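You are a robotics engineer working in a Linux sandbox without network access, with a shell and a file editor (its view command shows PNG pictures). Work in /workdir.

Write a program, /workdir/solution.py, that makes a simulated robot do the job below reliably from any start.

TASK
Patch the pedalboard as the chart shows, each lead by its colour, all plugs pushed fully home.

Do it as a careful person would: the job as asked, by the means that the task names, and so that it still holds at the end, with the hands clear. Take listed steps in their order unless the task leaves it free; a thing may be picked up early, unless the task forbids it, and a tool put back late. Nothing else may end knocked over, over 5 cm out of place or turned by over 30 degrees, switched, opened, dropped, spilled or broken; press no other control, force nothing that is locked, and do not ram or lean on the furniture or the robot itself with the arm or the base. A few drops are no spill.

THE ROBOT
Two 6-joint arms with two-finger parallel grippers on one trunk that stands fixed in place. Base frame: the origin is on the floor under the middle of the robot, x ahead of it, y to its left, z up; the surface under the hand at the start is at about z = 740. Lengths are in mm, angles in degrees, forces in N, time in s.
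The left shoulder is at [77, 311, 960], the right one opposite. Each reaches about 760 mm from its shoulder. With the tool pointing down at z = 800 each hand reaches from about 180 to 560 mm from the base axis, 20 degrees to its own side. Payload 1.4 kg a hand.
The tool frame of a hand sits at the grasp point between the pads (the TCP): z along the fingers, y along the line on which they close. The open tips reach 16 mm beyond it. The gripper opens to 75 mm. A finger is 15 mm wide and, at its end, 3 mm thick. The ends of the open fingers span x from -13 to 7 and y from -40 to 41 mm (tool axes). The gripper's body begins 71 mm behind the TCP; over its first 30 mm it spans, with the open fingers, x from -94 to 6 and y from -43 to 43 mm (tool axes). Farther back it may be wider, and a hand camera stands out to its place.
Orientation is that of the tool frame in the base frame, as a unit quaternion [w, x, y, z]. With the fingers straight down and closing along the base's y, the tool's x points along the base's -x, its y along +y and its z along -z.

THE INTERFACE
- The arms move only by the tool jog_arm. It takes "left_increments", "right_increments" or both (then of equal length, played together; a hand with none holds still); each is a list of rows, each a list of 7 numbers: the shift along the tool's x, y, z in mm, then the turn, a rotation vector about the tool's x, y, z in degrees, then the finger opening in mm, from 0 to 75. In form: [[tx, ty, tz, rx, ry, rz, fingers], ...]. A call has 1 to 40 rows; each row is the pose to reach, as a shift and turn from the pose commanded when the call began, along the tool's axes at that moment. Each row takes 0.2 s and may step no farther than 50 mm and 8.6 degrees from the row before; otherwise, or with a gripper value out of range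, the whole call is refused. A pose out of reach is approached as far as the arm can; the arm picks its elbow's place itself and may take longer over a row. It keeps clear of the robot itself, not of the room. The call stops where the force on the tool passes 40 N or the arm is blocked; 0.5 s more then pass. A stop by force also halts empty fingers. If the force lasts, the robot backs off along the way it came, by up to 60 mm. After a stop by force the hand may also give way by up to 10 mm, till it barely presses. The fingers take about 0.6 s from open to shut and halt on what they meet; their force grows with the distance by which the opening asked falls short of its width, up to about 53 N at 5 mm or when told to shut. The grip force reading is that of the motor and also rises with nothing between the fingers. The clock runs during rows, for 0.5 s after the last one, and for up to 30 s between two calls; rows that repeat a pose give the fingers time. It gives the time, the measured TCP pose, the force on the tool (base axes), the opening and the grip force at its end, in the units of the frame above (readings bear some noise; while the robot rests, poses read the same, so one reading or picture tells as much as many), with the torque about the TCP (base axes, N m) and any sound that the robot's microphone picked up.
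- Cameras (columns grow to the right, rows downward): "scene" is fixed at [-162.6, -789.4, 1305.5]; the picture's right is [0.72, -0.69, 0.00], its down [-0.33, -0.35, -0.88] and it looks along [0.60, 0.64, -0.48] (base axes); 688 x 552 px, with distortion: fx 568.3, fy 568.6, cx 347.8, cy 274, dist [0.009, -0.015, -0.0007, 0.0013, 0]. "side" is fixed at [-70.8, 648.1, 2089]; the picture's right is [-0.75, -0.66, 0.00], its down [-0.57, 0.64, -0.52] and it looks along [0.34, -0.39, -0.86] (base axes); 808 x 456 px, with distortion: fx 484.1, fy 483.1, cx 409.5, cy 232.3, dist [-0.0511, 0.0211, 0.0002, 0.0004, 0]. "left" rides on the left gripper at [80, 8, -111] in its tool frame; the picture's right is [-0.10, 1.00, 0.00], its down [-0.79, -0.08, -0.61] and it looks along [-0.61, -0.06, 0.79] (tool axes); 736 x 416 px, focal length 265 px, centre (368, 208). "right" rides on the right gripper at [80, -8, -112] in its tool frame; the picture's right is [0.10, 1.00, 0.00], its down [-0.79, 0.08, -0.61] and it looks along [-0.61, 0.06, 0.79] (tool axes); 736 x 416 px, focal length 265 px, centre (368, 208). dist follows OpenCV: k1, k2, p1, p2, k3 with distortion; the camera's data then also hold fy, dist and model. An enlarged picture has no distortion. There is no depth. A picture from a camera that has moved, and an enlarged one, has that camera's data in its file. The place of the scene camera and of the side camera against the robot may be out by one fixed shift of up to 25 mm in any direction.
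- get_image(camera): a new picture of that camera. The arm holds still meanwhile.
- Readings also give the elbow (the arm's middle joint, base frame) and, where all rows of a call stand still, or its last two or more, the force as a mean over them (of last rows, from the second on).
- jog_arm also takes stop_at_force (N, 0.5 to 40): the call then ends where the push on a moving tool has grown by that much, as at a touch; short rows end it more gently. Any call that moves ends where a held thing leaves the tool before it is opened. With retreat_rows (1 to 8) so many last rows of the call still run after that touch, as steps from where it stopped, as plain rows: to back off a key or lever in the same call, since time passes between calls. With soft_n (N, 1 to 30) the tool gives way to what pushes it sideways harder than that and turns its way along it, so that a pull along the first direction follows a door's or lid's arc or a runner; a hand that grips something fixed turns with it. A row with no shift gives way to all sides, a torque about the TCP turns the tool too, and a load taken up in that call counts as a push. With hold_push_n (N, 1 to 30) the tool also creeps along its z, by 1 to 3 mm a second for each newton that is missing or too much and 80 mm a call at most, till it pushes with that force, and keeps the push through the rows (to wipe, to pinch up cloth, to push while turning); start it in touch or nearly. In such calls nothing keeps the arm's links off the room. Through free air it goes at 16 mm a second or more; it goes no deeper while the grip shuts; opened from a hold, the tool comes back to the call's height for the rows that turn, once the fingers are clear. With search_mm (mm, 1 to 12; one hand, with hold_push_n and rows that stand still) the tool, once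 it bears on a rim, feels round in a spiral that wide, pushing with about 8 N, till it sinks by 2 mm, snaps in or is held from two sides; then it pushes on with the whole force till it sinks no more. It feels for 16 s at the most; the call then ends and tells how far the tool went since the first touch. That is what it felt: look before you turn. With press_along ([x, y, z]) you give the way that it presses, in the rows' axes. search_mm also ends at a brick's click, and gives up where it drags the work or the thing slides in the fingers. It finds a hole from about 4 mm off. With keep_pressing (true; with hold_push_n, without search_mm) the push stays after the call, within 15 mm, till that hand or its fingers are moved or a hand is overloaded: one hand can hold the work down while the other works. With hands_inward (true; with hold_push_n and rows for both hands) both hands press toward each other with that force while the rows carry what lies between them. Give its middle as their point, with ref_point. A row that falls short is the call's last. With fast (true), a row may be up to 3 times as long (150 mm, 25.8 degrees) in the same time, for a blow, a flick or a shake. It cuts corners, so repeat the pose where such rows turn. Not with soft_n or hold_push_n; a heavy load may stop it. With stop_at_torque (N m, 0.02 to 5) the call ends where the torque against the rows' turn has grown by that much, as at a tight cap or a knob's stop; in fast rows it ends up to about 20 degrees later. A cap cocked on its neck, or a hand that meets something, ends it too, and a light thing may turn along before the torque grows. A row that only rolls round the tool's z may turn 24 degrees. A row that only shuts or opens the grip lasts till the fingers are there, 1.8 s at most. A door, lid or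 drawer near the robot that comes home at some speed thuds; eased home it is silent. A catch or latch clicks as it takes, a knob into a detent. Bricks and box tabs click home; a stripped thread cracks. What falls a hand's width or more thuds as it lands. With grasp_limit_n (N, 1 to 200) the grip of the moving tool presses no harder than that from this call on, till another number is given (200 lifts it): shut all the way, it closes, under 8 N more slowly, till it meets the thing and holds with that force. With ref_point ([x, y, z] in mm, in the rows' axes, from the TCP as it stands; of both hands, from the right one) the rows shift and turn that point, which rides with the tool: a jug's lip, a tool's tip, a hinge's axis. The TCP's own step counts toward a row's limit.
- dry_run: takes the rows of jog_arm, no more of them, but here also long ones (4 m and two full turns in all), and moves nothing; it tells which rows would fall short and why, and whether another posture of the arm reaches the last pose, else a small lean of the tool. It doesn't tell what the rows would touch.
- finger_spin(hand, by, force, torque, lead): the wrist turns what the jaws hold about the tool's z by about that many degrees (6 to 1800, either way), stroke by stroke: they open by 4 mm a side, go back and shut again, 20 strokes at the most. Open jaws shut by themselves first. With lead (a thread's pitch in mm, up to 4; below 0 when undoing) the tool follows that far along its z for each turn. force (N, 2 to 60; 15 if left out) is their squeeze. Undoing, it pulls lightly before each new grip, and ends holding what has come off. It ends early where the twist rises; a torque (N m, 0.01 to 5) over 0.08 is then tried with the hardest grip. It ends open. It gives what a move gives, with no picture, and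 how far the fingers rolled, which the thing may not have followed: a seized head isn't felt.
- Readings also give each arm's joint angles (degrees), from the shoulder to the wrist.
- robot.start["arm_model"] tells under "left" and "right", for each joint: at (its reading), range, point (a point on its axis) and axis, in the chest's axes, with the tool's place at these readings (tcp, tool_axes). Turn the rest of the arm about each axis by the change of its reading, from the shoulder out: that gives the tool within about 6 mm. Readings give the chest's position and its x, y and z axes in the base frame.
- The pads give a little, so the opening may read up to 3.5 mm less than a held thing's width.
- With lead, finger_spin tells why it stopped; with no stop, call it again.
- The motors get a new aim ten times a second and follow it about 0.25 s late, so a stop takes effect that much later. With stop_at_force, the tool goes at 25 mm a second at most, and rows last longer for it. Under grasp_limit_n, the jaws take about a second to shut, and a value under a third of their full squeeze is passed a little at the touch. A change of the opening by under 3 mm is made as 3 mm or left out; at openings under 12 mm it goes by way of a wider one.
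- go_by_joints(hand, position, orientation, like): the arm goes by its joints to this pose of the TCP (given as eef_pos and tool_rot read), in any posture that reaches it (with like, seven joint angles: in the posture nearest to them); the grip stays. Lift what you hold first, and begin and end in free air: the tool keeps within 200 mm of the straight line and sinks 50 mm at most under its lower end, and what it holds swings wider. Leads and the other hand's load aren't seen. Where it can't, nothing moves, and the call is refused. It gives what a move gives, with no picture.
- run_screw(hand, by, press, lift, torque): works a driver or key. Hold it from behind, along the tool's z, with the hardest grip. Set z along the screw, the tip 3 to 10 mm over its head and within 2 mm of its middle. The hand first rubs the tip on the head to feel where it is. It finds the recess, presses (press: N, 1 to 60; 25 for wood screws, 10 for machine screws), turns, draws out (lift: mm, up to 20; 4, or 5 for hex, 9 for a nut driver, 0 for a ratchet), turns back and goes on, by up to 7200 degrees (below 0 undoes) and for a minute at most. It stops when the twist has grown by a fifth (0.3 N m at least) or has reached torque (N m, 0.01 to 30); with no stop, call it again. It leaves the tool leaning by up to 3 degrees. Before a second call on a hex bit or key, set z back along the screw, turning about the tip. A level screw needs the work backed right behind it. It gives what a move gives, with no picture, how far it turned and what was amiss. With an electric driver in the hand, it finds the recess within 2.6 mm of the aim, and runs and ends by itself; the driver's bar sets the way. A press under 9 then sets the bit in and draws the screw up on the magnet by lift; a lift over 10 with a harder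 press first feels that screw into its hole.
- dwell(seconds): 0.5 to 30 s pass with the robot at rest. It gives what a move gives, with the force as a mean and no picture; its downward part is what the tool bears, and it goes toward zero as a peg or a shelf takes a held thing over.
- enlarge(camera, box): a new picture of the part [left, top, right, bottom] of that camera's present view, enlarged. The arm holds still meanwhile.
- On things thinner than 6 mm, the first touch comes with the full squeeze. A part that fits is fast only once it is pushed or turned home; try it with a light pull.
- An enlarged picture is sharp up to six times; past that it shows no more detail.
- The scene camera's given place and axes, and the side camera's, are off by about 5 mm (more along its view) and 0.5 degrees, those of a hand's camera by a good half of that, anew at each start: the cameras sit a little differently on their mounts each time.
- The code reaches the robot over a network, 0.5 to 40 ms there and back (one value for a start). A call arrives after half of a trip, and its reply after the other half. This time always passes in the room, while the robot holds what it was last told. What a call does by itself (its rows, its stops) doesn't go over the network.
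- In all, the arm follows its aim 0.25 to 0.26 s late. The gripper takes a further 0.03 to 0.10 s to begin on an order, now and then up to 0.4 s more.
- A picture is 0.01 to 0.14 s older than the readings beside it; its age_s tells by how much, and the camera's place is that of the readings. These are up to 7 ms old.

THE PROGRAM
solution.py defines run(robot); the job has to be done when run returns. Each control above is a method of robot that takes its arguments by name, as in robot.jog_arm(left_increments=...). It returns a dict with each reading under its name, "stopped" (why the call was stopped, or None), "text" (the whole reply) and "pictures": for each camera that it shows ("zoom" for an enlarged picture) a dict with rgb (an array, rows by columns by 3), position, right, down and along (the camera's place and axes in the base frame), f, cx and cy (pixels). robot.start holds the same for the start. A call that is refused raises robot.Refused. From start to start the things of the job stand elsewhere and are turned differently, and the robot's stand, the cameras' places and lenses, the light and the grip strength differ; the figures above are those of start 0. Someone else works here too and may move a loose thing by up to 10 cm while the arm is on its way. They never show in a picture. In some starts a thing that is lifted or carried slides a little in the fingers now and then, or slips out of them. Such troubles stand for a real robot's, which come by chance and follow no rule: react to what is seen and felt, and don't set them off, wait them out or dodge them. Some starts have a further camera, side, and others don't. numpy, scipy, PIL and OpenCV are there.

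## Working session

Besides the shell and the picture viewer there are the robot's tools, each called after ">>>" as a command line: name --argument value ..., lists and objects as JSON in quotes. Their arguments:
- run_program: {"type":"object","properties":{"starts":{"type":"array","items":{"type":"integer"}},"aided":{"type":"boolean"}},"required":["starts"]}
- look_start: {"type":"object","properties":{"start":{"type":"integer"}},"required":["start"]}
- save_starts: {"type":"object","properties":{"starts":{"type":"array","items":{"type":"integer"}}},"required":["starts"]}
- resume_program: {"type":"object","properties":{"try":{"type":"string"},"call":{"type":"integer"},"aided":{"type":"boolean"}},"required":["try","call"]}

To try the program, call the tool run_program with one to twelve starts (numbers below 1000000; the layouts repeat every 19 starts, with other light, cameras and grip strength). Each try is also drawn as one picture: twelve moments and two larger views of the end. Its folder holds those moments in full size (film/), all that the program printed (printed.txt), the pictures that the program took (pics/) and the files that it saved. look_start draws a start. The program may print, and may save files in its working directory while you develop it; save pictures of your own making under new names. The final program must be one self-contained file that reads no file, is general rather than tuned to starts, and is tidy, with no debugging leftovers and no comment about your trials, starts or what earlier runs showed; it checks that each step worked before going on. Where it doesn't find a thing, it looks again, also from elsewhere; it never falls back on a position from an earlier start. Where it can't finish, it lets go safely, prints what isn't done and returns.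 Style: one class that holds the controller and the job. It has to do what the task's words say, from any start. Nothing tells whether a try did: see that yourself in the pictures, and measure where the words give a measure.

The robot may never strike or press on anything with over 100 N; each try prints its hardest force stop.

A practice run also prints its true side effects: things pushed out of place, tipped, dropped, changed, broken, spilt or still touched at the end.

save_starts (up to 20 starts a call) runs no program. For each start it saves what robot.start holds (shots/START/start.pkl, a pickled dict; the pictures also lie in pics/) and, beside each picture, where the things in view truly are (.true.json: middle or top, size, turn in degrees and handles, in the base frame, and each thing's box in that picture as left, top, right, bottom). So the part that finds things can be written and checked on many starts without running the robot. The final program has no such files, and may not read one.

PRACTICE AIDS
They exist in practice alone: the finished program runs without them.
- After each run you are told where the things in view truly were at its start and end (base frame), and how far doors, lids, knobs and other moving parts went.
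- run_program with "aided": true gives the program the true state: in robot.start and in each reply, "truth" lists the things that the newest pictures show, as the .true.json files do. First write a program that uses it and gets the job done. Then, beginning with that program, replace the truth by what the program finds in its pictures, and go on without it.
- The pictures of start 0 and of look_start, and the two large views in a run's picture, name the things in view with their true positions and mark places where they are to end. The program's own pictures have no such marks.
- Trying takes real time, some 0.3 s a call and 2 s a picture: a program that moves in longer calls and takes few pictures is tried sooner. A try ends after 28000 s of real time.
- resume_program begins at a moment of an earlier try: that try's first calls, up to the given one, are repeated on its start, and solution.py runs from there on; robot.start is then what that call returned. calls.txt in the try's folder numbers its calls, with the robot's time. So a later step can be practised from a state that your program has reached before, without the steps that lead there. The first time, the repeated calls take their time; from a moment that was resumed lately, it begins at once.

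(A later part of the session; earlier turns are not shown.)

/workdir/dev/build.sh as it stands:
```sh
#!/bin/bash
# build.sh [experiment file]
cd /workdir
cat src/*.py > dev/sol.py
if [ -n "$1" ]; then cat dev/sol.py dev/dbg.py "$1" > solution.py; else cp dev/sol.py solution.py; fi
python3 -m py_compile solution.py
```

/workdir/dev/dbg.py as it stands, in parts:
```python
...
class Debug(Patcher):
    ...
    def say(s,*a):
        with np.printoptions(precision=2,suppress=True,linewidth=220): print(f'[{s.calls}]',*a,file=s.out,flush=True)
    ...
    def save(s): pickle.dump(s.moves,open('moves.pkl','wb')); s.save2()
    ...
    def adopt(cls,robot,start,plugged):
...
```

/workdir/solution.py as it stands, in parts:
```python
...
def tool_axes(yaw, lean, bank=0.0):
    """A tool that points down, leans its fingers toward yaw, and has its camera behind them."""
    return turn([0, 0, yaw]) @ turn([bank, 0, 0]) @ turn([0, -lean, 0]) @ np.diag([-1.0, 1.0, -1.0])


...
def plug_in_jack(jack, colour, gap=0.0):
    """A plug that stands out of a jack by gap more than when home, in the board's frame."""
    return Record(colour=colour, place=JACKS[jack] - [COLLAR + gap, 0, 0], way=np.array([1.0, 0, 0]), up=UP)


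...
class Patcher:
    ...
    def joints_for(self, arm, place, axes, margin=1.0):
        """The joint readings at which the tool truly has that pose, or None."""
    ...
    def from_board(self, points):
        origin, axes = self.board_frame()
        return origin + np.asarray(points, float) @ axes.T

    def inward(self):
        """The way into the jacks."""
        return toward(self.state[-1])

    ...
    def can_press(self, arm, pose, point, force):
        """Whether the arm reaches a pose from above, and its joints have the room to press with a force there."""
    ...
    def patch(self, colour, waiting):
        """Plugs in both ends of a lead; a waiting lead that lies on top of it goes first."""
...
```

View /workdir/tmp/v.jpg

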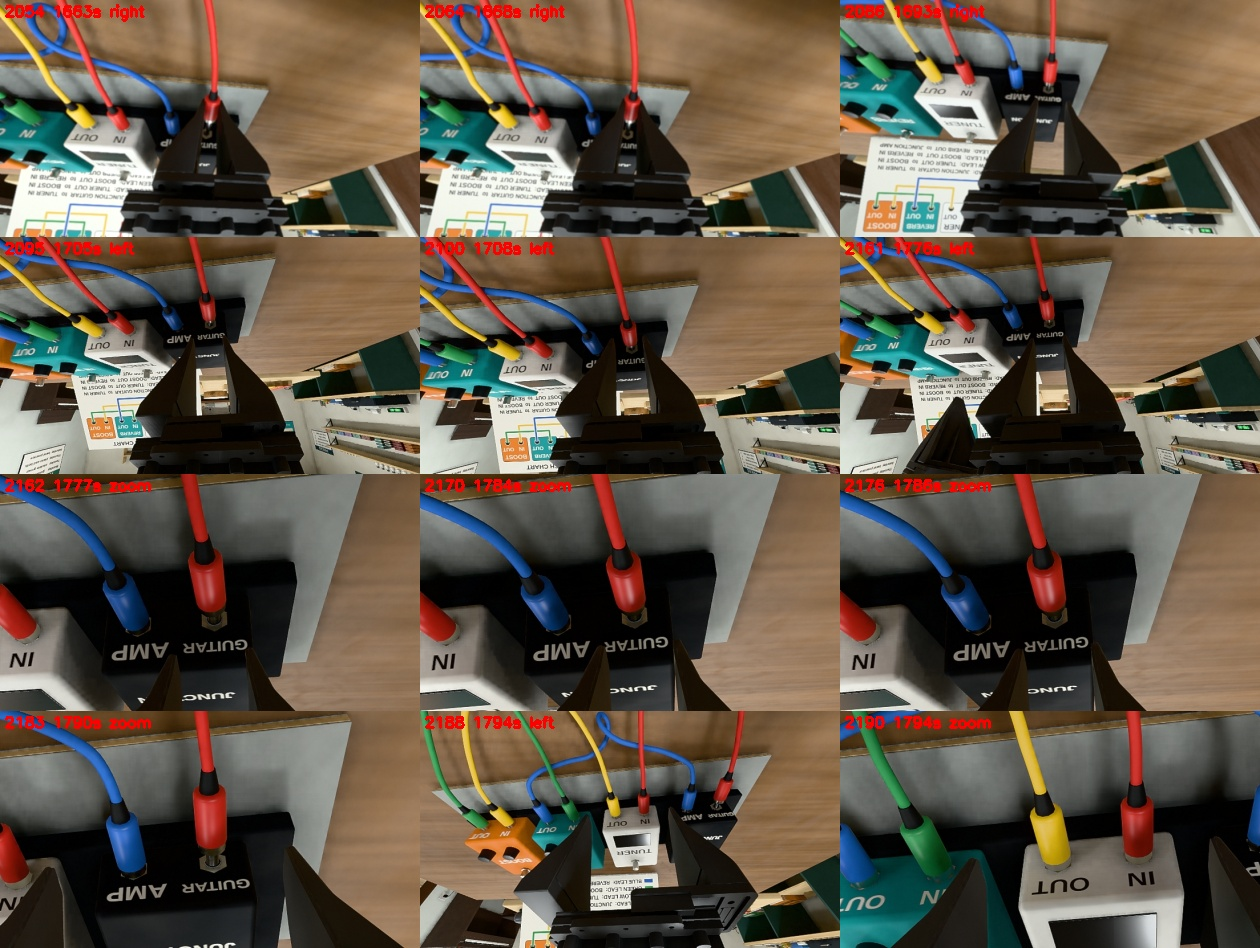

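```bash
cd /workdir && sed -n 260,460p src/e_class.py; grep -n "BARE_SPOTS\|^JACKS\|^DEPTH\|CATCH\b.*=\|^BOXES\|^TIP\|COLLAR.*=" src/a_geom.py src/b_board.py src/c_plug.py | head -20; sed -n '/def tool_axes/,/^def /p' src/a_geom.py
```

```text
            lead = np.where(np.abs(q - last) > 0.06, np.sign(q - last), 0.7 * lead)
            orders.append(q + lead * arm.friction)
        return orders

    def follow(self, arm, path, pace=25.0, learn=True):
        """Moves through joint readings, and eases off if something holds the arm back; tells whether it got there."""
        start, last_step = arm.q, path[-1] - ([arm.q] + path)[-2]
        if not self.sweep((arm, self.orders_for(arm, path)), pace=pace):
            return False
        stretch = max(0.0, np.linalg.norm((self.pose(arm)[0] - arm.points[0])[:2]) - 400)
        band = arm.friction + 2 * np.sqrt(arm.doubt[:, 0, 0]) + stretch * STRETCH_LAG
        strain = arm.order - arm.q - np.clip(arm.order - arm.q, -band, band)
        if np.linalg.norm(forward(arm, arm.q, True)[2][:3] @ strain) > 12:
            self.trace("held back", strain=strain, place=self.pose(arm)[0])
            self.relax(arm)
            return False
        if learn:
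            self.learn_friction(arm, np.sign(last_step) * (np.abs(last_step) > 0.06), arm.q - start, path[-1] - arm.q)
        return True

    @staticmethod
    def learn_friction(arm, lead, moved, short):
        """A small filter for each joint: how far the order is out of step, and how wide the friction band is."""
        for n in np.flatnonzero(lead):
            if abs(moved[n]) < 0.08 and short[n] * lead[n] < 0:
                continue
            row = np.array([1, lead[n]])
            doubt = arm.doubt[n] + np.diag([0.03, 0.07]) ** 2 * arm.friction[n] ** 2
            noise = arm.friction[n] * (0.25 if abs(moved[n]) > 4 else 0.1)
            gain = doubt @ row / (row @ doubt @ row + noise ** 2)
            step = gain * np.clip(arm.order[n] - arm.q[n] - lead[n] * arm.friction[n], -4, 4)
            arm.order[n] -= step[0]
            arm.friction[n] = np.clip(arm.friction[n] + step[1], 0.1, 6)
            arm.doubt[n] = doubt - np.outer(gain, row @ doubt)

    def joints_for(self, arm, place, axes, margin=1.0):
        """The joint readings at which the tool truly has that pose, or None."""
        q = inverse(arm, place, axes)
        if q is None:
            return None
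        q = q - self.joint_error(arm, play=0)
        q = q - self.joint_error(arm, play=np.clip(arm.play + (q - arm.q) / 0.4, -1, 1)) + self.joint_error(arm, play=0)
        room = np.minimum(q - arm.limits[:, 0], arm.limits[:, 1] - q) - arm.friction
        read, read_axes = forward(arm, q)
        stand = min(off_stand(place + axes @ arm.eye) + 8, off_stand(read + read_axes @ arm.eye))
        return q if min(room.min(), stand / 2) >= margin else None

    @staticmethod
    def bearing(arm, place):
        return heading(place - arm.points[0])

    def line(self, arm, place, axes, spacing=20.0, start=None):
        """Joint readings along a straight move of the tool that turns the way the wrist allows, or None."""
        here, here_axes = start or self.pose(arm)
        first, last = self.bearing(arm, here), self.bearing(arm, place)
        swing = wrap(yaw_of(axes) - last) - wrap(yaw_of(here_axes) - first) + wrap(last - first)
        rest = turn_of(turn(-swing * UP) @ axes @ here_axes.T)
        count = int(max(np.linalg.norm(place - here) / spacing, (abs(swing) + np.linalg.norm(rest)) / 6)) + 1
        path = [self.joints_for(arm, here + (place - here) * s, turn(swing * s * UP) @ turn(rest * s) @ here_axes, -1.0)
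                for s in np.linspace(0, 1, count + 1)[1:]]
        return None if any(q is None for q in path) else path

    def through(self, arm, poses, spacing=30.0):
        """Joint readings along straight moves through these poses, or None if the arm cannot go that way."""
        path, start = [], self.pose(arm)
        for pose in poses:
            leg = self.line(arm, *pose, spacing, start)
            if leg is None:
                return None
            path, start = path + leg, pose
        return path if self.rehearse((arm, self.orders_for(arm, path))) else None

    def pass_through(self, arm, poses, pace):
        path = self.through(arm, poses, 0.9 * pace)
        return path is not None and self.follow(arm, path, pace)

    def tow(self, arm, poses, pace):
        """Like pass_through, but in short calls, so that a cable that is caught holds the arm back before it drags anything."""
        path, count, width = self.through(arm, poses, 0.9 * pace), round(32 / pace), self.width(arm)
        return path is not None and all(self.follow(arm, path[n:n + count], pace) and self.width(arm) > 0.6 * width
                                        for n in range(0, len(path), count))

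    def move(self, arm, place, axes=None, pace=20.0):
        return self.pass_through(arm, [(place, self.pose(arm)[1] if axes is None else axes)], pace)

    def settle(self, arm, place, axes, tolerance, loose, point=np.zeros(3), tries=4, learn=True):
        """Corrects the pose until a point of the tool is within tolerance of its goal, or three times that along loose.

        The last small steps are left to the wrist, whose joints stick less than the arm's.
        """
        goal, weight = place + axes @ point, np.diag([1, 1, 1, 0.4, 0.4, 0.4])
        weight[:3, :3] -= 0.67 * np.outer(loose, loose)
        for attempt in range(tries + 1):
            here, here_axes, jac = forward(arm, arm.q + self.joint_error(arm), True)
            miss = weight @ np.r_[goal - here - here_axes @ point, turn_of(axes @ here_axes.T)]
            if attempt == tries or (np.linalg.norm(miss[:3]) < tolerance and np.linalg.norm(miss[3:]) < 0.7):
                break
            jac[:3] += np.radians(np.cross(jac[3:].T, here_axes @ point)).T
            jac, cost = weight @ jac, np.array([1, 3, 3, 0.1, 0.1, 0.1])
            step = np.linalg.solve(jac.T @ jac + np.diag(cost), jac.T @ miss)
            cost[:3] += 1e4 * (np.abs(step[:3]) < 0.17)
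            if not self.follow(arm, [arm.q + np.linalg.solve(jac.T @ jac + np.diag(cost), jac.T @ miss)], 12, learn):
                break
        self.trace("settle", tries=attempt, miss=miss)

    def pressing(self, arm, point, force, advance=np.zeros(3)):
        """The order under which a point of the tool, moved on by advance, presses with a force against the joints' yield."""
        q = arm.q + self.joint_error(arm)
        return arm.q + np.linalg.solve(forward(arm, q, True)[2], np.r_[advance, 0, 0, 0]) + yield_of(arm, q, point, force)

    @staticmethod
    def shaken(arm, order, *sizes):
        """Orders that circle round one order, so that the joints' friction leaves no side load."""
        return [order] + [order + size * arm.friction * signs for size in sizes for signs in SHAKE] + [order]

    def grip(self, arm, opening):
        if opening != arm.opening:
            arm.opening = float(opening)
            self.send((arm, [arm.order] * 3))
src/b_board.py:69:JACKS = np.array([[-54.3, y + side, 47.0] for y in (150, 50, -50, -150) for side in (20, -20)])
src/b_board.py:70:BOXES = [(np.array([-54, y - 39, 29.0]), np.array([54, y + 39, 75.1]), 4.0) for y in (150, 50, -50, -150)]
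src/b_board.py:71:BOXES += [(np.array([-56, -215, 12.5]), np.array([56, 215, 29.3]), 3.5),
src/b_board.py:73:BARE_SPOTS = [y + side for y in (150, 50, -50, -150) for side in (20, -20)]  # y of places between knobs and switch
src/c_plug.py:6:BOOT, REAR, FRONT, COLLAR, TIP = -24.0, -14.1, 12.8, 17.8, 46.4  # along its axis
src/c_plug.py:8:DEPTH = TIP - COLLAR
src/c_plug.py:9:CATCH = 11.0  # how far a plug stands out at the jack's catch
src/c_plug.py:159:    return Record(colour=colour, place=JACKS[jack] - [COLLAR + gap, 0, 0], way=np.array([1.0, 0, 0]), up=UP)
def tool_axes(yaw, lean, bank=0.0):
    """A tool that points down, leans its fingers toward yaw, and has its camera behind them."""
    return turn([0, 0, yaw]) @ turn([bank, 0, 0]) @ turn([0, -lean, 0]) @ np.diag([-1.0, 1.0, -1.0])


def yaw_of(axes):
```

```bash
cd /workdir && cat > tmp/r3.py <<'E'
def run(robot):
    d=Debug.adopt(robot,168,[1,2,3,4,5,6,7]); d.cap=500
    d.plugged[0]=10.0
    d.say('board',d.state[-4:])
    for arm in d.arms.values():
        place = d.from_board(plug_in_jack(0, None, 13).place)
        for lean in (58,52,46,40,34,28,22,16):
            axes=tool_axes(d.state[-1],lean)
            poses = [(place + step * d.inward() - axes @ [0, 0, 8], axes) for step in (0, 10)]
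            d.say(arm.hand,lean,[d.can_press(arm, pose, np.array([0, 0, 8]), 24 * d.inward()) for pose in poses], d.joints_for(arm,*poses[0],-30), poses[0][0]+axes@arm.eye)
        d.say(arm.limits.T)
    try: d.patch('red',[])
    finally: d.save()
E
dev/build.sh tmp/r3.py && tail -3 solution.py
```

```text
        d.say(arm.limits.T)
    try: d.patch('red',[])
    finally: d.save()
```

>>> resume_program --try "061_start168" --call 2318 --aided true

```text
start 168: the program ran to its end; ended at 1990 s after 113 calls; force stops 0; side effects: none; picture: runs/063_start168/film.png
truly, at the start (base frame, mm): red pedal lead middle [526.0, 573.0, 743.0]; red patch plug middle [415.0, 563.0, 747.0], turned -74.0 degrees; red patch plug middle [427.0, 522.0, 747.0], turned -74.0 degrees; yellow pedal lead middle [406.0, -552.0, 749.0]; yellow patch plug middle [323.0, -479.0, 747.0], turned -121.0 degrees; yellow patch plug middle [302.0, -515.0, 747.0], turned -121.0 degrees; green pedal lead middle [539.0, -515.0, 743.0]; green patch plug middle [431.0, -537.0, 747.0], turned -68.0 degrees; green patch plug middle [446.0, -576.0, 747.0], turned -68.0 degrees; blue pedal lead middle [519.0, 494.0, 743.0]; blue patch plug middle [411.0, 469.0, 747.0], turned -66.0 degrees; blue patch plug middle [428.0, 430.0, 747.0], turned -66.0 degrees
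truly, at the end (base frame, mm): red pedal lead middle [254.0, 71.0, 769.0]; red patch plug middle [364.0, 36.0, 787.0], turned 96.0 degrees; red patch plug middle [353.0, 135.0, 787.0], turned 97.0 degrees; yellow pedal lead middle [279.0, -94.0, 764.0]; yellow patch plug middle [387.0, -163.0, 787.0], turned 96.0 degrees; yellow patch plug middle [369.0, -4.0, 787.0], turned 97.0 degrees; green pedal lead middle [282.0, -142.0, 766.0]; green patch plug middle [392.0, -202.0, 787.0], turned 96.0 degrees; green patch plug middle [376.0, -64.0, 787.0], turned 97.0 degrees; blue pedal lead middle [296.0, -12.0, 771.0]; blue patch plug middle [358.0, 95.0, 787.0], turned 97.0 degrees; blue patch plug middle [380.0, -103.0, 787.0], turned 96.0 degrees; pedalboard middle [431.0, -27.0, 789.0], turned -83.0 degrees; patching work board middle [416.0, -29.0, 751.0], turned -83.0 degrees; patch chart middle [777.0, -95.0, 873.0], turned -87.0 degrees
```

```bash
cd /workdir && grep -v "\] look\|\] board view\|\] board step\|\] centre\|\] settle" runs/063_start168/log.txt | cut -c1-240 | head -80
```

```text
[11] guess guess=[440 -40   5] score=0.75
[49] board [428.13 -24.74 740.08   7.14]
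[49] left 58 [False, np.True_] [ 53.25  16.98 156.9  -34.3  136.4   42.32] [184.06 124.86 781.78]
[49] left 52 [False, np.True_] [ 50.27  13.6  153.77 -23.97 130.53  43.28] [184.26 124.88 796.28]
[49] left 46 [False, np.True_] [ 47.25  11.78 150.19 -15.02 124.75  43.5 ] [185.97 125.1  810.69]
[49] left 40 [False, np.True_] [ 44.26  11.28 146.25  -7.06 119.15  43.22] [189.16 125.49 824.83]
[49] left 34 [np.True_, np.True_] [ 41.37  11.87 141.98   0.23 113.79  42.56] [193.8  126.08 838.56]
[49] left 28 [np.True_, np.True_] [ 38.62  13.37 137.42   7.07 108.71  41.62] [199.84 126.83 851.73]
[49] left 22 [np.True_, np.True_] [ 36.05  15.62 132.59  13.62 103.95  40.46] [207.21 127.76 864.18]
[49] left 16 [np.True_, np.True_] [ 33.68  18.51 127.53  20.01  99.52  39.12] [215.83 128.84 875.8 ]
[49] [[-148.  -88.    2.  -88.    2. -118.]
 [ 173.  118.  175.   88.  178.  118.]]
[49] right 58 [False, np.True_] [ 71.76  45.94  98.76   0.42 139.96  46.24] [183.71 106.39 782.54]
[49] right 52 [False, np.True_] [ 70.11  45.69  94.77   8.94 134.54  48.45] [184.   106.42 797.31]
[49] right 46 [False, np.True_] [ 68.38  46.12  90.34  16.67 129.06  49.79] [185.83 106.65 811.98]
[49] right 40 [False, np.True_] [ 66.59  47.19  85.41  23.93 123.59  50.5 ] [189.17 107.07 826.37]
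[49] right 34 [np.True_, np.True_] [ 64.78  48.93  79.9   30.97 118.17  50.73] [193.98 107.67 840.33]
[49] right 28 [np.True_, np.True_] [ 62.97  51.36  73.66  38.02 112.63  50.57] [200.21 108.46 853.71]
[49] right 22 [np.True_, np.True_] [ 61.2   54.57  66.5   45.52 107.44  50.1 ] [207.8  109.41 866.35]
[49] right 16 [np.True_, np.True_] [ 59.47  58.7   58.05  53.26 102.4   49.36] [216.66 110.52 878.13]
[49] [[-148.  -88.    2.  -88.    2. -118.]
 [ 173.  118.  175.   88.  178.  118.]]
[49] SNAP push_home {'jack': 0}
[58] inspect jack=0 gap=10.86 share=0.93 place=[-28.66  -0.5    0.34] way=[1.   0.01 0.02]
[58]    TRUE ([431.0, -27.0, 789.0], -83.0, [(array([-14.4,   0.6,   0. ]), 91, 97.0)])
[59] rehearsal text=left hand would fall short: row 2 (row 2: the arm would meet the robot's body; short by 8.0 mm and 0.0 degrees; no clear posture reaches the last pose from here; it does with the tool turned by [-10.0 count=2
[59] SNAP push_home {'jack': 0}
[64] inspect jack=0 gap=10.35 share=0.94 place=[-28.15  -0.42   0.35] way=[1.   0.01 0.02]
[64]    TRUE ([431.0, -27.0, 789.0], -83.0, [(array([-14.4,   0.6,   0. ]), 91, 97.0)])
[68] rehearsal text=left hand would fall short: row 2.. (row 2: the arm would meet the robot's body; short by 9.0 mm and 3.0 degrees; no clear posture reaches the last pose from here; it does with the tool turned by [-10 count=5
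[73] rehearsal text=left hand would fall short: row 1.. (row 1: the arm would meet the robot's body; short by 8.0 mm and 3.0 degrees; no clear posture reaches the last pose from here; it does with the tool turned by [-10 count=4
[74] SNAP drive_home {'hand': 'left', 'jack': 0}
[75] rehearsal text=left hand would fall short: row 10.. (row 10: the arm would meet the other arm; short by 38.0 mm and 8.0 degrees; another posture of the arm reaches the last pose)
right hand would fall short: row 16  count=22
[76] rehearsal text=left hand would fall short: row 10.. (row 10: the arm would meet the other arm; short by 33.0 mm and 7.0 degrees; another posture of the arm reaches the last pose)
right hand would fall short: row 16  count=22
[77] rehearsal text=left hand would fall short: row 11 (row 11: the arm would meet the other arm; short by 4.0 mm and 0.0 degrees; another posture of the arm reaches the last pose) count=22
[78] rehearsal text=left hand would fall short: row 10.. (row 10: the arm would meet the other arm; short by 27.0 mm and 6.0 degrees; another posture of the arm reaches the last pose) count=22
[79] rehearsal text=left hand would fall short: row 3.. (row 3: the arm would meet the other arm; short by 8.0 mm and 2.0 degrees; another posture of the arm reaches the last pose)
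right hand would fall short: row 16 (ro count=22
[80] rehearsal text=left hand would fall short: row 3.. (row 3: the arm would meet the other arm; short by 86.0 mm and 20.0 degrees; another posture of the arm reaches the last pose)
right hand would fall short: row 9..  count=22
[87] holding hand=right spot=[ 8.  30.  75.1] yaw=39.4 slope=-80.0 force=[ -9.52  -1.21 -24.  ]
[96] shove n=21 heard= off=[20.49  0.77  1.05] jack=0 helper=[ 9.91 31.69 90.89]
[98] shove n=23 heard= off=[27.44  0.61  2.03] jack=0 helper=[10.02 32.04 91.15]
[100] NOTE ['heard: snap']
[100] shove n=25 heard=heard: snap off=[30.87  1.3   2.23] jack=0 helper=[ 9.64 32.93 90.86]
[113] inspect jack=0 gap=1.71 share=0.83 place=[-19.51  -0.23   0.24] way=[1.   0.01 0.01]
[113]    TRUE ([431.0, -27.0, 789.0], -83.0, [(array([-3.4,  0.3,  0. ]), 91, 97.0)])
```

```bash
cd /workdir && sed -n 1,56p src/f_job.py; python3 tmp/sheet.py 061_start162 200 3627 24 wide | cut -c1-100
```

```text
    def route(self, arm, place, axes):
        """Joint readings that go up, over and down to a pose, or None; the way bends toward easy reach where it has to."""
        here, here_axes = self.pose(arm)
        place = np.asarray(place, float)
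        if self.joints_for(arm, place, axes, -1.0) is None:
            return None
        height = TABLE + 135 if np.linalg.norm(place[:2] - here[:2]) > 25 else 0
        for bend in (0, 15, 40, 80):
            over = [self.within_reach(arm, np.r_[spot[:2], max(spot[2], height)], bend) for spot in (here, place)]
            poses = [(over[0], here_axes), (over[1], axes), (place, axes)]
            if bend:
                middle = self.within_reach(arm, (over[0] + over[1]) / 2, 2 * bend)
                poses.insert(1, (middle, tool_axes(self.bearing(arm, middle), 20)))
            path = self.through(arm, poses)
            if path is not None:
                return path
        return self.arc(arm, place, axes)

    def arc(self, arm, place, axes):
        """Joint readings that raise the arm at its shoulder, swing it over a pose and lower it; or None."""
        ends = [arm.q, self.joints_for(arm, place, axes, -1.0)]
        raised = [next((q - [0, lift, 0, 0, 0, 0] for lift in range(0, 40, 2)
                        if forward(arm, q - [0, lift, 0, 0, 0, 0])[0][2] > TABLE + 190), q) for q in ends]
        path = list(np.linspace(*raised, 12)) + [ends[1]]
        return path if self.rehearse((arm, self.orders_for(arm, path))) else None

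    def travel(self, arm, place, axes):
        path = self.route(arm, place, axes)
        if path is None:
            self.trace("no way", start=self.pose(arm)[0], stop=place)
        return path is not None and self.follow(arm, path, 35)

    def can_get_to(self, arm, place, axes):
        """Lets an arm take its turn, and tells whether it has a way to a pose."""
        return self.route(self.take_turn(arm.hand), place, axes) is not None

    @staticmethod
    def within_reach(arm, place, step):
        """A place moved by up to step toward the distance from the shoulder at which the arm is freest."""
        out = (place - arm.points[0]) * [1, 1, 0]
        return place + unit(out) * np.clip(330 - np.linalg.norm(out), -step, step)

    def take_turn(self, hand):
        """Parks the other arm at its side, and returns this one."""
        for other in self.arms.values():
            if other.hand != hand and not other.parked:
                self.park(other)
        return self.arms[hand]

    def park(self, arm):
        pose = np.array([290, SIDE[arm.hand] * 490, 970]), tool_axes(SIDE[arm.hand] * 20, 12)
        arm.parked = any(self.travel(arm, *pose) for _ in range(2)) or self.go_by_joints(arm, inverse(arm, *pose))

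    # ------------------------------------------------------------ room to work

592 592
365 [(316, 249), (324, 258), (332, 268), (339, 277), (347, 287), (418, 339), (428, 345), (441, 351),
```

View /workdir/tmp/v.jpg

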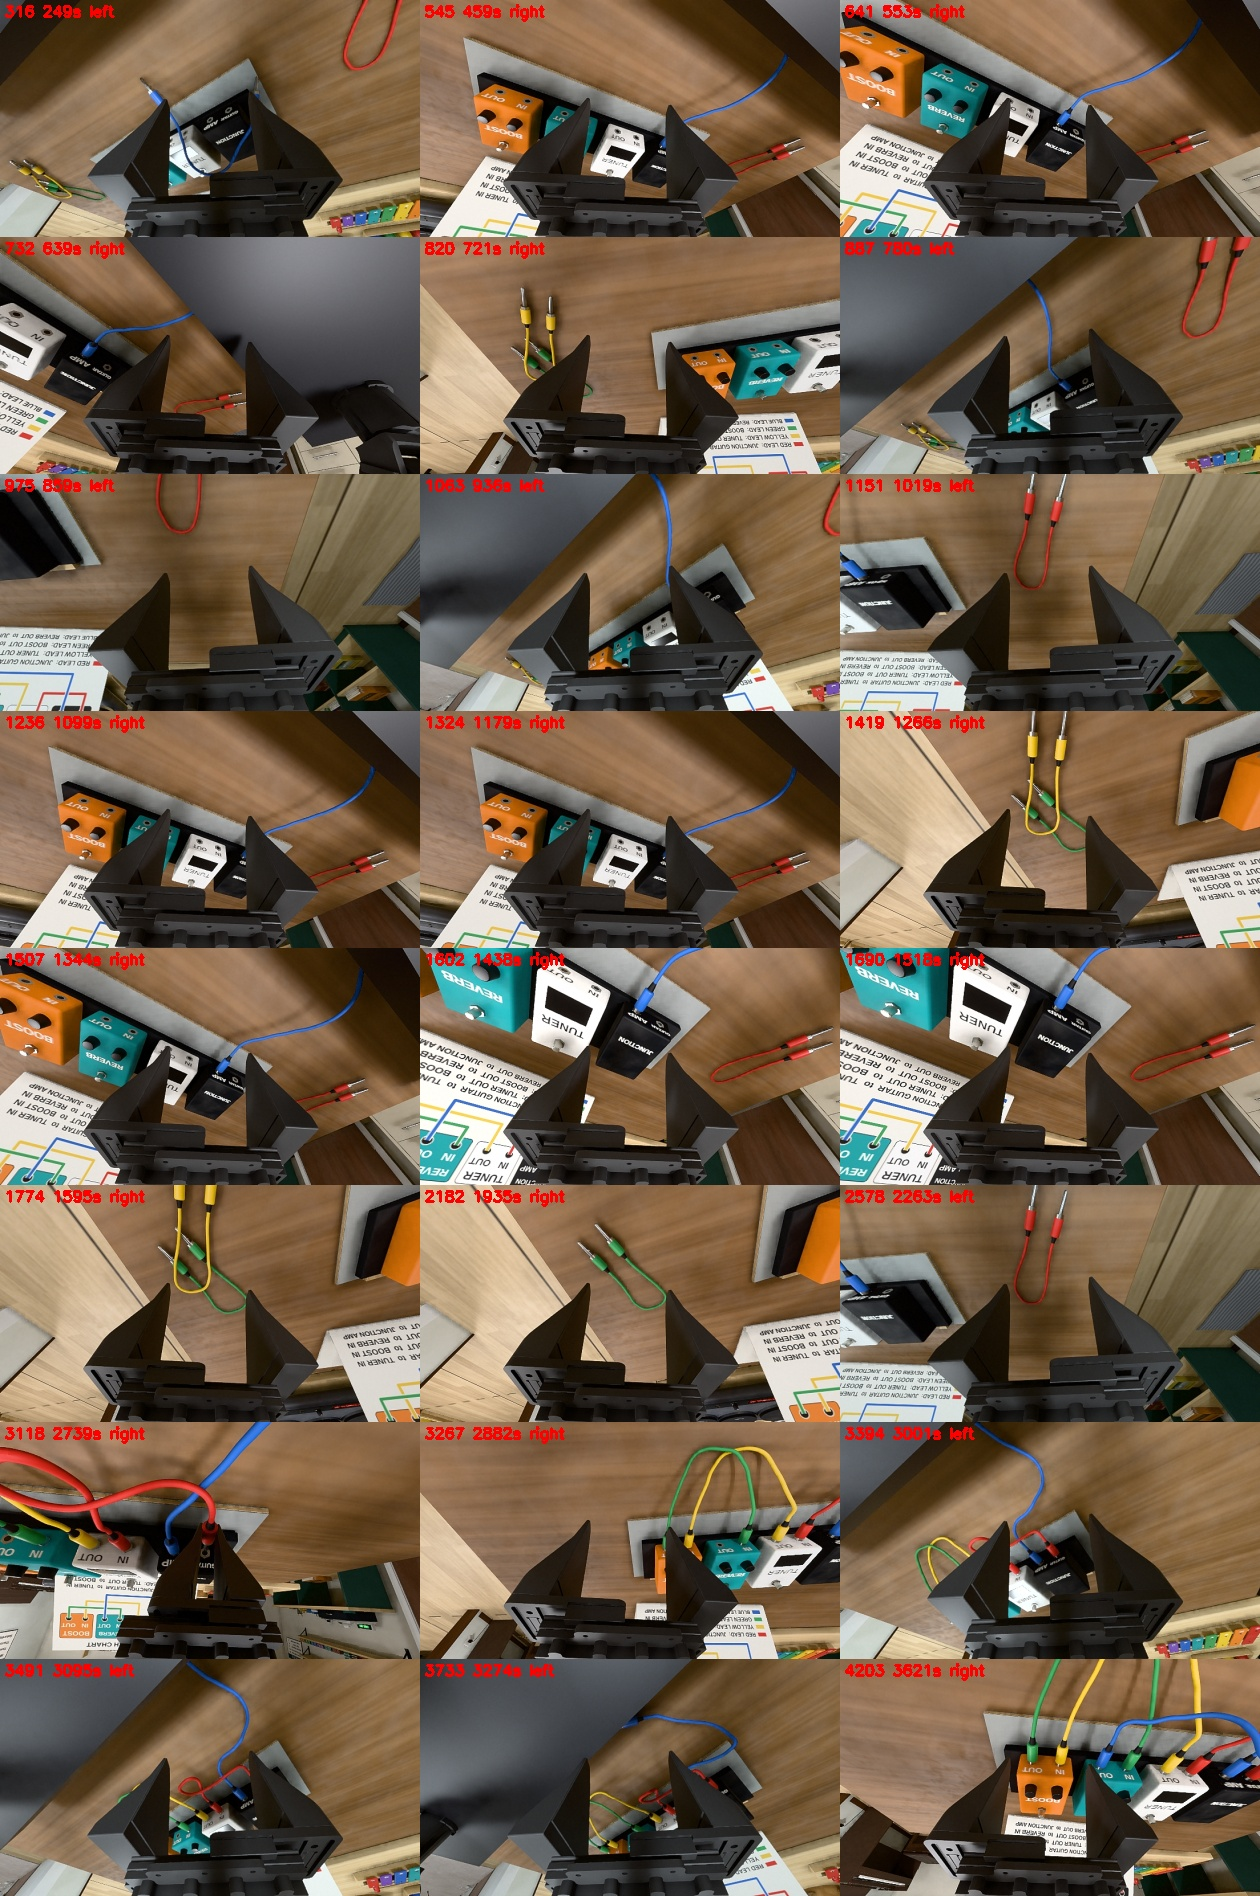

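```bash
cd /workdir && sed -n 155,222p src/f_job.py; sed -n 459,596p src/f_job.py; awk '$2>430 && $2<720' runs/061_start162/calls.txt | awk '{printf "%s:%s ",$1,substr($4,1,3)}' | fold -w 220
```

```text
    def survey(self, spot):
        """Looks down on a spot of the table with the nearer hand, and maps the leads there."""
        arm = self.nearer_arm(spot)
        self.take_turn(arm.hand)
        self.grip(arm, 75)
        for step, lean in product((0, 25, 50, 90, 130, 180, 240), (0, 10)):
            place = self.within_reach(arm, np.r_[spot[:2], TABLE + 160], step)
            axes = tool_axes(0.6 * self.bearing(arm, place), lean)
            if self.joints_for(arm, place, axes, 3) is not None and self.travel(arm, place, axes):
                break
        view = self.look(arm)
        maps, at = colour_maps(view), project(view, GROUND)
        local = self.on_board(GROUND)
        seen = (inside(view, at) & (sample(self.own_fingers(arm, view), at) == 0)
                & (np.linalg.norm(GROUND - view.place, axis=-1) < 480) & ((local[..., 0] < -56) | (np.abs(local[..., 1]) > 230)))
        for colour, lying in self.lying.items():
            lying[seen] = sample(maps[colour], at)[seen]
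        return arm, view, maps

    def nearer_arm(self, spot):
        """The arm at work if it reaches a spot with ease, else the nearer one."""
        return min(self.arms.values(), key=lambda arm: max(np.linalg.norm((spot - arm.points[0])[:2]), 430) + 20 * arm.parked)

    def loose_plugs(self, view, maps, colour):
        """The plugs of a colour that a survey shows lying about."""
        seated = [project(view, self.from_board(plug_in_jack(jack, colour, self.plugged[jack]).place))
                  for jack in self.chart[colour] if jack in self.plugged]
        return [plug for plug in find_plugs(view, maps, colour) if plug.place[0] > 150
                and all(np.linalg.norm(project(view, plug.place) - pixel) > 14 for pixel in seated)]

    def seems_seated(self, plug):
        """Whether a plug stands like its lead's other one, which is in a jack."""
        return len(self.open_jacks(plug.colour)) < 2 and plug.place[2] > TABLE + 32 and plug.way @ self.inward() > 0.9

    def locate(self, colour, count):
        """Searches the table for the loose plugs of a colour, beginning where that lead was last seen."""
        side = np.sign(JACKS[list(self.chart[colour]), 1].sum())
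        stations = [self.from_board([x, y * side, 0]) for x, y in
                    ((-90, 450), (-190, 450), (30, 450), (-170, 230), (-170, 0), (-170, -230), (-130, -450), (30, -450))]
        spots = list(self.last_seen.get(colour, []))
        spots += sorted(stations, key=lambda spot: np.linalg.norm(spot - spots[0])) if spots else stations
        found, over, visited, spare = [], set(), [], 3
        while spots and len(found) < count and spare and len(visited) < 16:
            visited.append(spots.pop(0))
            arm, view, maps = self.survey(visited[-1])
            spare -= bool(found)
            cable = GROUND[cv2.erode(self.lying[colour], np.ones((2, 2), np.uint8)) > 0.6]
            unseen = np.linalg.norm(cable[:, None] - np.array(visited), axis=-1).min(1)
            if len(cable) > 8 and unseen.max() > 70 and len(visited) % 4:
                spots.insert(0, cable[unseen.argmax()])
            for plug in self.loose_plugs(view, maps, colour):
                if len(found) < count and all(np.linalg.norm(plug.place - other.place) > 22 or other.view is view for other in found):
                    seen = self.examine(arm, plug, 6)
                    if seen is None:
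                        if np.linalg.norm(plug.place - np.array(visited), axis=1).min() > 40:
                            spots.insert(0, plug.place)
                    elif all(np.linalg.norm(seen.place - other.place) > 12 for other in found) and not self.seems_seated(seen):
                        seen.view = view
                        found.append(seen)
            if found:
                ground = on_level(view, np.moveaxis(np.indices(view.rgb.shape[:2])[::-1], 0, -1), TABLE)
                near = np.linalg.norm(ground - found[0].place, axis=-1) < 200
                over |= {other for other in TINTS if other != colour and lies_under(maps[colour] * near, maps[other] * near)}
        if found:
            self.last_seen[colour] = [np.mean([plug.place for plug in found], 0)]
        self.trace("located", colour=colour, plugs=[(plug.place.round(), round(heading(plug.way))) for plug in found], over=over)
        return found, over

    def trail_lead(self, arm, jack, other):
        """Keeps a lead's other plug from being pushed under a patched lead when the held one is taken to its jack.

        The lead is hoisted, and lowered toward the jack so that the other plug lands in the open and trails behind.
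        """
        colour, goal, options = arm.held.colour, self.from_board(JACKS[jack] + [-25 - TIP, 0, 55]), []
        if np.linalg.norm((other.place - goal)[:2]) > 220 or not self.crowding(np.linspace(other.place, goal, 8), colour):
            return
        for side, yaw in product((-1, 1), range(65, 126, 15)):
            out = toward(self.state[-1] + side * yaw)
            touch = np.r_[goal[:2], TABLE + RADIUS] + 300 * out
            if self.in_the_open(touch - 60 * out, out) and touch[0] > 250:
                cost = 100 * self.crowding(self.footprint(touch, out, range(-110, 11, 10), (0, 15, 30)), colour) + abs(yaw - 95) / 15
                options.append((cost + 2 * (side * (JACKS[sum(self.chart[colour]) - jack, 1] - JACKS[jack, 1]) < 0), touch))
        for touch, in cheapest(options):
            poses, top = self.hoisting_path(arm, touch, self.inward()), touch + 95 * self.inward()
            poses += [self.nearest_holding(arm, np.r_[(top + share * (goal - top))[:2], TABLE + height], self.inward())
                      for share, height in ((0.35, 305), (0.65, 240), (0.88, 165), (1, 102))]
            if all(poses) and self.through(arm, poses):
                self.trace("trail", touch=touch, goal=goal)
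                self.carry(arm, poses, 18)
                self.last_seen[colour] = [touch + 0.2 * (goal - touch)]
                return

    def open_jacks(self, colour):
        return [jack for jack in self.chart[colour] if jack not in self.plugged]

    def anchor(self, colour):
        """Where a lead's cable leaves its plug in a jack, or would do so midway between its jacks; in the board's frame."""
        jacks = [jack for jack in self.chart[colour] if jack in self.plugged] or list(self.chart[colour])
        return JACKS[jacks].mean(0) + [BOOT - COLLAR, 0, 0]

    def resting_spots(self, colour):
        """Places and ways, the best first, in which the loose plug of a lead can wait in the open."""
        anchor, options = self.anchor(colour), []
        for x, y, side, yaw in product(range(-130, 91, 20), range(90, 241, 30), (-1, 1), range(10, 161, 20)):
            place, way = self.from_board([anchor[0] + x, anchor[1] + side * y, RADIUS]), toward(self.state[-1] + side * yaw)
            if np.hypot(x, y) < 235 and self.in_the_open(place, way):
                cost = (80 * self.crowding(self.footprint(place, way, range(-30, 51, 8), (0, 8, 16)), colour) + max(0, x + 20) / 40
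                        + abs(yaw - 0.25 * y) / 15 + abs(y - 170) / 60 + max(0, 275 - place[0]) / 15 + 2 * self.tried_near(colour, place))
                options.append((cost, place, way))
        return cheapest(options)

    def staging_spots(self, arm):
        """The resting spots that the held plug can be put in; first those from which it can be plugged in, even if it springs round."""
        colour, spots = arm.held.colour, []
        for place, way in self.resting_spots(colour):
            pose = self.pose_holding(arm.held, place, way)
            if len(spots) < 50 and self.hand_fits(arm, *pose, 40) and self.joints_for(arm, *pose, 2) is not None:
                spots.append((place, way))
        for springs, (place, way) in product(((0, -18, 18), (0, -8, 8), (0,), ()), spots):
            sprung = (Record(colour=colour, place=place, way=turn(spring * UP) @ way, free=True, covered=False) for spring in springs)
            if all(self.plan_plugging([plug], self.open_jacks(colour)) for plug in sprung):
                self.trace("stage", place=place, way=heading(way), springs=springs)
                yield place, way

    def cable_grasp(self, colour, plugs):
        """Looks for where a hand can take a lead by its cable, close behind a loose plug if one shows.

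        Returns the arm, the place, the tool's axes and about how much cable lies between there and the plug; or None.
        """
        anchor, options = self.from_board(self.anchor(colour)), []
        known = [plug.place for plug in plugs] or GROUND[self.lying[colour] > 0.5]
        arm, view, maps = self.survey(np.median(known, 0) if len(known) else anchor - 70 * self.inward())
        ends = self.loose_plugs(view, maps, colour)
        raised = [anchor, on_level(view, project(view, anchor), TABLE)] if len(self.open_jacks(colour)) < 2 else []
        for place, way in stretches(GROUND[self.lying[colour] > 0.5]):
            if (place[0] < 225 or any(np.linalg.norm(place - end.place) < 34 for end in ends)
                    or any(np.linalg.norm((place - point)[:2]) < 70 for point in raised)):
                continue
            loose = min((np.linalg.norm(end.place - place) + 60 * (1 - unit(end.place - place) @ end.way) for end in ends),
                        default=max(40, 290 - np.linalg.norm(place - anchor)))
            cost = (60 * self.clutter(self.footprint(place, way, range(-10, 11, 2), range(9, 20, 2)), TINTS)
                    + 60 * self.clutter(self.footprint(place, way, range(-10, 11, 2), range(0, 9, 2)), set(TINTS) - {colour})
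                    + loose / 20 + 3 * self.tried_near(colour, place) + max(0, 250 - place[0]) / 15
                    + bool(raised) * max(0, 150 - np.linalg.norm(place - anchor)) / 8)
            for arm, sense, skew, lean in product(self.arms.values(), (-1, 1), (0, -35, 35), (12, 30, -8)):
                axes = tool_axes(heading(sense * way) + skew, lean)
                options.append((cost + abs(lean - 12) / 20 + abs(skew) / 20 + abs(wrap(yaw_of(axes) - self.bearing(arm, place))) / 60
                                + np.linalg.norm(((place + anchor) / 2 - arm.points[0])[:2]) / 60, arm, place, axes, loose))
        for arm, place, axes, loose in cheapest(options):
            tool = place - 2 * UP - axes @ [6, 0, 16]
            if (self.hand_fits(arm, tool, axes, 30) and all(self.joints_for(arm, tool + rise * UP, axes, 5) is not None for rise in (0, 60))
                    and self.can_get_to(arm, tool, axes)):
                return arm, place, axes, loose
        return None

    def tug(self, colour, plugs):
        """Takes a lead by its cable and lays its loose end in the open; tells whether there was a way to try."""
        grasp = self.cable_grasp(colour, plugs)
        if grasp is None:
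            return False
        arm, place, axes, loose = grasp
        self.reached_for[colour].append(place)
        self.trace("tug", hand=arm.hand, place=place, yaw=yaw_of(axes), loose=loose)
        self.grip(arm, 34)
        tips = 2 * UP + axes @ [6, 0, 16]
        for rise, doubt in ((60, 45), (20, 18)):
            if not self.travel(arm, place - tips + rise * UP, axes):
                return True
            view, near = self.look_at(arm, place, 110), GROUND[np.linalg.norm(GROUND - place, axis=-1) < doubt]
            cable = near[sample(colour_maps(view)[colour], project(view, near)[None])[0] > 0.6]
            options = [(np.linalg.norm(middle - place) + 20 * abs(way @ axes[:, 1]), middle) for middle, way in stretches(cable)
                       if abs(way @ axes[:, 1]) < 0.8 and self.hand_fits(arm, middle - tips, axes, 30)]
            if not options:
                return True
            place, = cheapest(options)[0]
        self.follow(arm, self.line(arm, place - tips, axes, 8) or [arm.q], 8, learn=False)
        self.grip(arm, 0)
        self.trace("tugging", w=self.width(arm))
        if 1.5 < self.width(arm) < 6:
            self.drag(arm, colour, place, loose)
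        self.release(arm, 40)
        self.find_board(arm)
        return True

    def drag(self, arm, colour, start, loose):
        """Lifts a cable that is held about loose mm from its plug, which draws that in, and lowers it toward a resting spot."""
        anchor, (tool, axes) = self.from_board(self.anchor(colour)), self.pose(arm)
        tied = len(self.open_jacks(colour)) < 2
        leash = max(np.linalg.norm(start - anchor), 270 - 1.3 * loose) if tied else 500
        lift = min(loose + 70, leash)
        for spot, _ in self.resting_spots(colour)[::4]:
            out = unit((spot - anchor) * [1, 1, 0])
            points = [start + 0.7 * lift * UP, (anchor - 45 * self.inward() + 15 * out if tied else start) + lift * UP,
                      spot + 30 * out + (lift - 20) * UP, spot - min(loose, 60) * out + 15 * UP]
            points = [anchor + unit(point - anchor) * min(np.linalg.norm(point - anchor), leash) for point in points]
            yaws = [self.bearing(arm, point) + share * wrap(yaw_of(axes) - self.bearing(arm, start))
                    for point, share in zip(points, (0.9, 0.8, 0.7, 0.7))]
            poses = [(point + tool - start, turn((yaw - yaw_of(axes)) * UP) @ axes) for point, yaw in zip(points, yaws)]
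            if np.linalg.norm(spot - start) > 70 and self.hand_fits(arm, *poses[-1], 40) and self.through(arm, poses):
                slack = np.r_[(anchor - 50 * self.inward() + 45 * out)[:2], TABLE + 60] if tied else start + 15 * UP
                any(self.tow(arm, way, 10) for way in (poses, [(slack + tool - start, poses[1][1])], [(tool + 15 * UP, axes)]))
                self.lying[colour][:] = 0
                self.last_seen[colour] = [(spot + anchor) / 2 - 40 * self.inward(), start]
                return

    # ------------------------------------------------------------ the jacks
516:jog 517:jog 518:dry 519:dry 520:jog 521:get 522:dry 523:dry 524:jog 525:get 526:dry 527:dry 528:jog 529:get 530:dry 531:dry 532:jog 533:get 534:dry 535:dry 536:jog 537:get 538:dry 539:dry 540:jog 541:get 542:dry 543:
dry 544:jog 545:get 546:dry 547:dry 548:jog 549:get 550:dry 551:dry 552:jog 553:get 554:dry 555:dry 556:jog 557:get 558:dry 559:dry 560:jog 561:jog 562:dry 563:dry 564:jog 565:get 566:dry 567:dry 568:jog 569:get 570:enl 
571:dry 572:dry 573:jog 574:dry 575:dry 576:jog 577:get 578:dry 579:dry 580:jog 581:get 582:dry 583:dry 584:jog 585:dry 586:dry 587:jog 588:get 589:dry 590:dry 591:jog 592:get 593:dry 594:dry 595:jog 596:get 597:dry 598:
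jog 599:dry 600:dry 601:jog 602:enl 603:dry 604:dry 605:jog 606:enl 607:dry 608:jog 609:jog 610:jog 611:dry 612:dry 613:jog 614:jog 615:dry 616:dry 617:jog 618:get 619:dry 620:dry 621:jog 622:dry 623:dry 624:jog 625:get 
626:dry 627:dry 628:jog 629:get 630:dry 631:dry 632:jog 633:get 634:dry 635:dry 636:jog 637:get 638:dry 639:dry 640:jog 641:get 642:dry 643:dry 644:jog 645:get 646:dry 647:dry 648:jog 649:get 650:dry 651:dry 652:jog 653:
get 654:dry 655:dry 656:jog 657:get 658:dry 659:dry 660:jog 661:get 662:dry 663:dry 664:jog 665:dry 666:dry 667:jog 668:get 669:dry 670:dry 671:jog 672:get 673:dry 674:dry 675:jog 676:get 677:enl 678:dry 679:dry 680:jog 
681:dry 682:dry 683:jog 684:get 685:dry 686:dry 687:jog 688:get 689:dry 690:dry 691:jog 692:get 693:dry 694:dry 695:jog 696:get 697:dry 698:dry 699:jog 700:dry 701:jog 702:dry 703:dry 704:jog 705:enl 706:dry 707:dry 708:
jog 709:enl 710:dry 711:jog 712:jog 713:jog 714:dry 715:dry 716:jog 717:jog 718:dry 719:dry 720:jog 721:get 722:dry 723:dry 724:jog 725:dry 726:dry 727:jog 728:get 729:dry 730:dry 731:jog 732:get 733:dry 734:dry 735:jog 
736:get 737:dry 738:dry 739:jog 740:get 741:dry 742:dry 743:jog 744:get 745:dry 746:dry 747:jog 748:get 749:dry 750:dry 751:jog 752:get 753:dry 754:dry 755:jog 756:get 757:dry 758:dry 759:jog 760:get 761:dry 762:dry 763:
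jog 764:get 765:dry 766:dry 767:jog 768:dry 769:dry 770:jog 771:get 772:dry 773:dry 774:jog 775:get 776:dry 777:dry 778:jog 779:get 780:dry 781:dry 782:jog 783:get 784:dry 785:dry 786:jog 787:get 788:dry 789:dry 790:jog 
791:get 792:dry 793:jog 794:dry 795:dry 796:jog 797:enl 798:dry 799:dry 800:jog 801:enl 802:dry 803:jog 804:jog 805:jog 806:dry 807:dry 808:jog 809:jog 810:dry 811:dry 812:jog 813:get 814:dry 815:dry 816:jog 817:dry 818:
dry 
```

```bash
cd /workdir && python3 tmp/sheet.py 061_start162 300 1000 21 zoom | cut -c1-700
```

```text
592 592
21 [(362, 300), (368, 303), (369, 303), (419, 339), (429, 345), (442, 352), (513, 425), (570, 488), (602, 518), (606, 520), (677, 586), (705, 613), (709, 615), (797, 698), (801, 700), (893, 784), (897, 786), (985, 866), (989, 868), (1077, 949), (1081, 951)]
```

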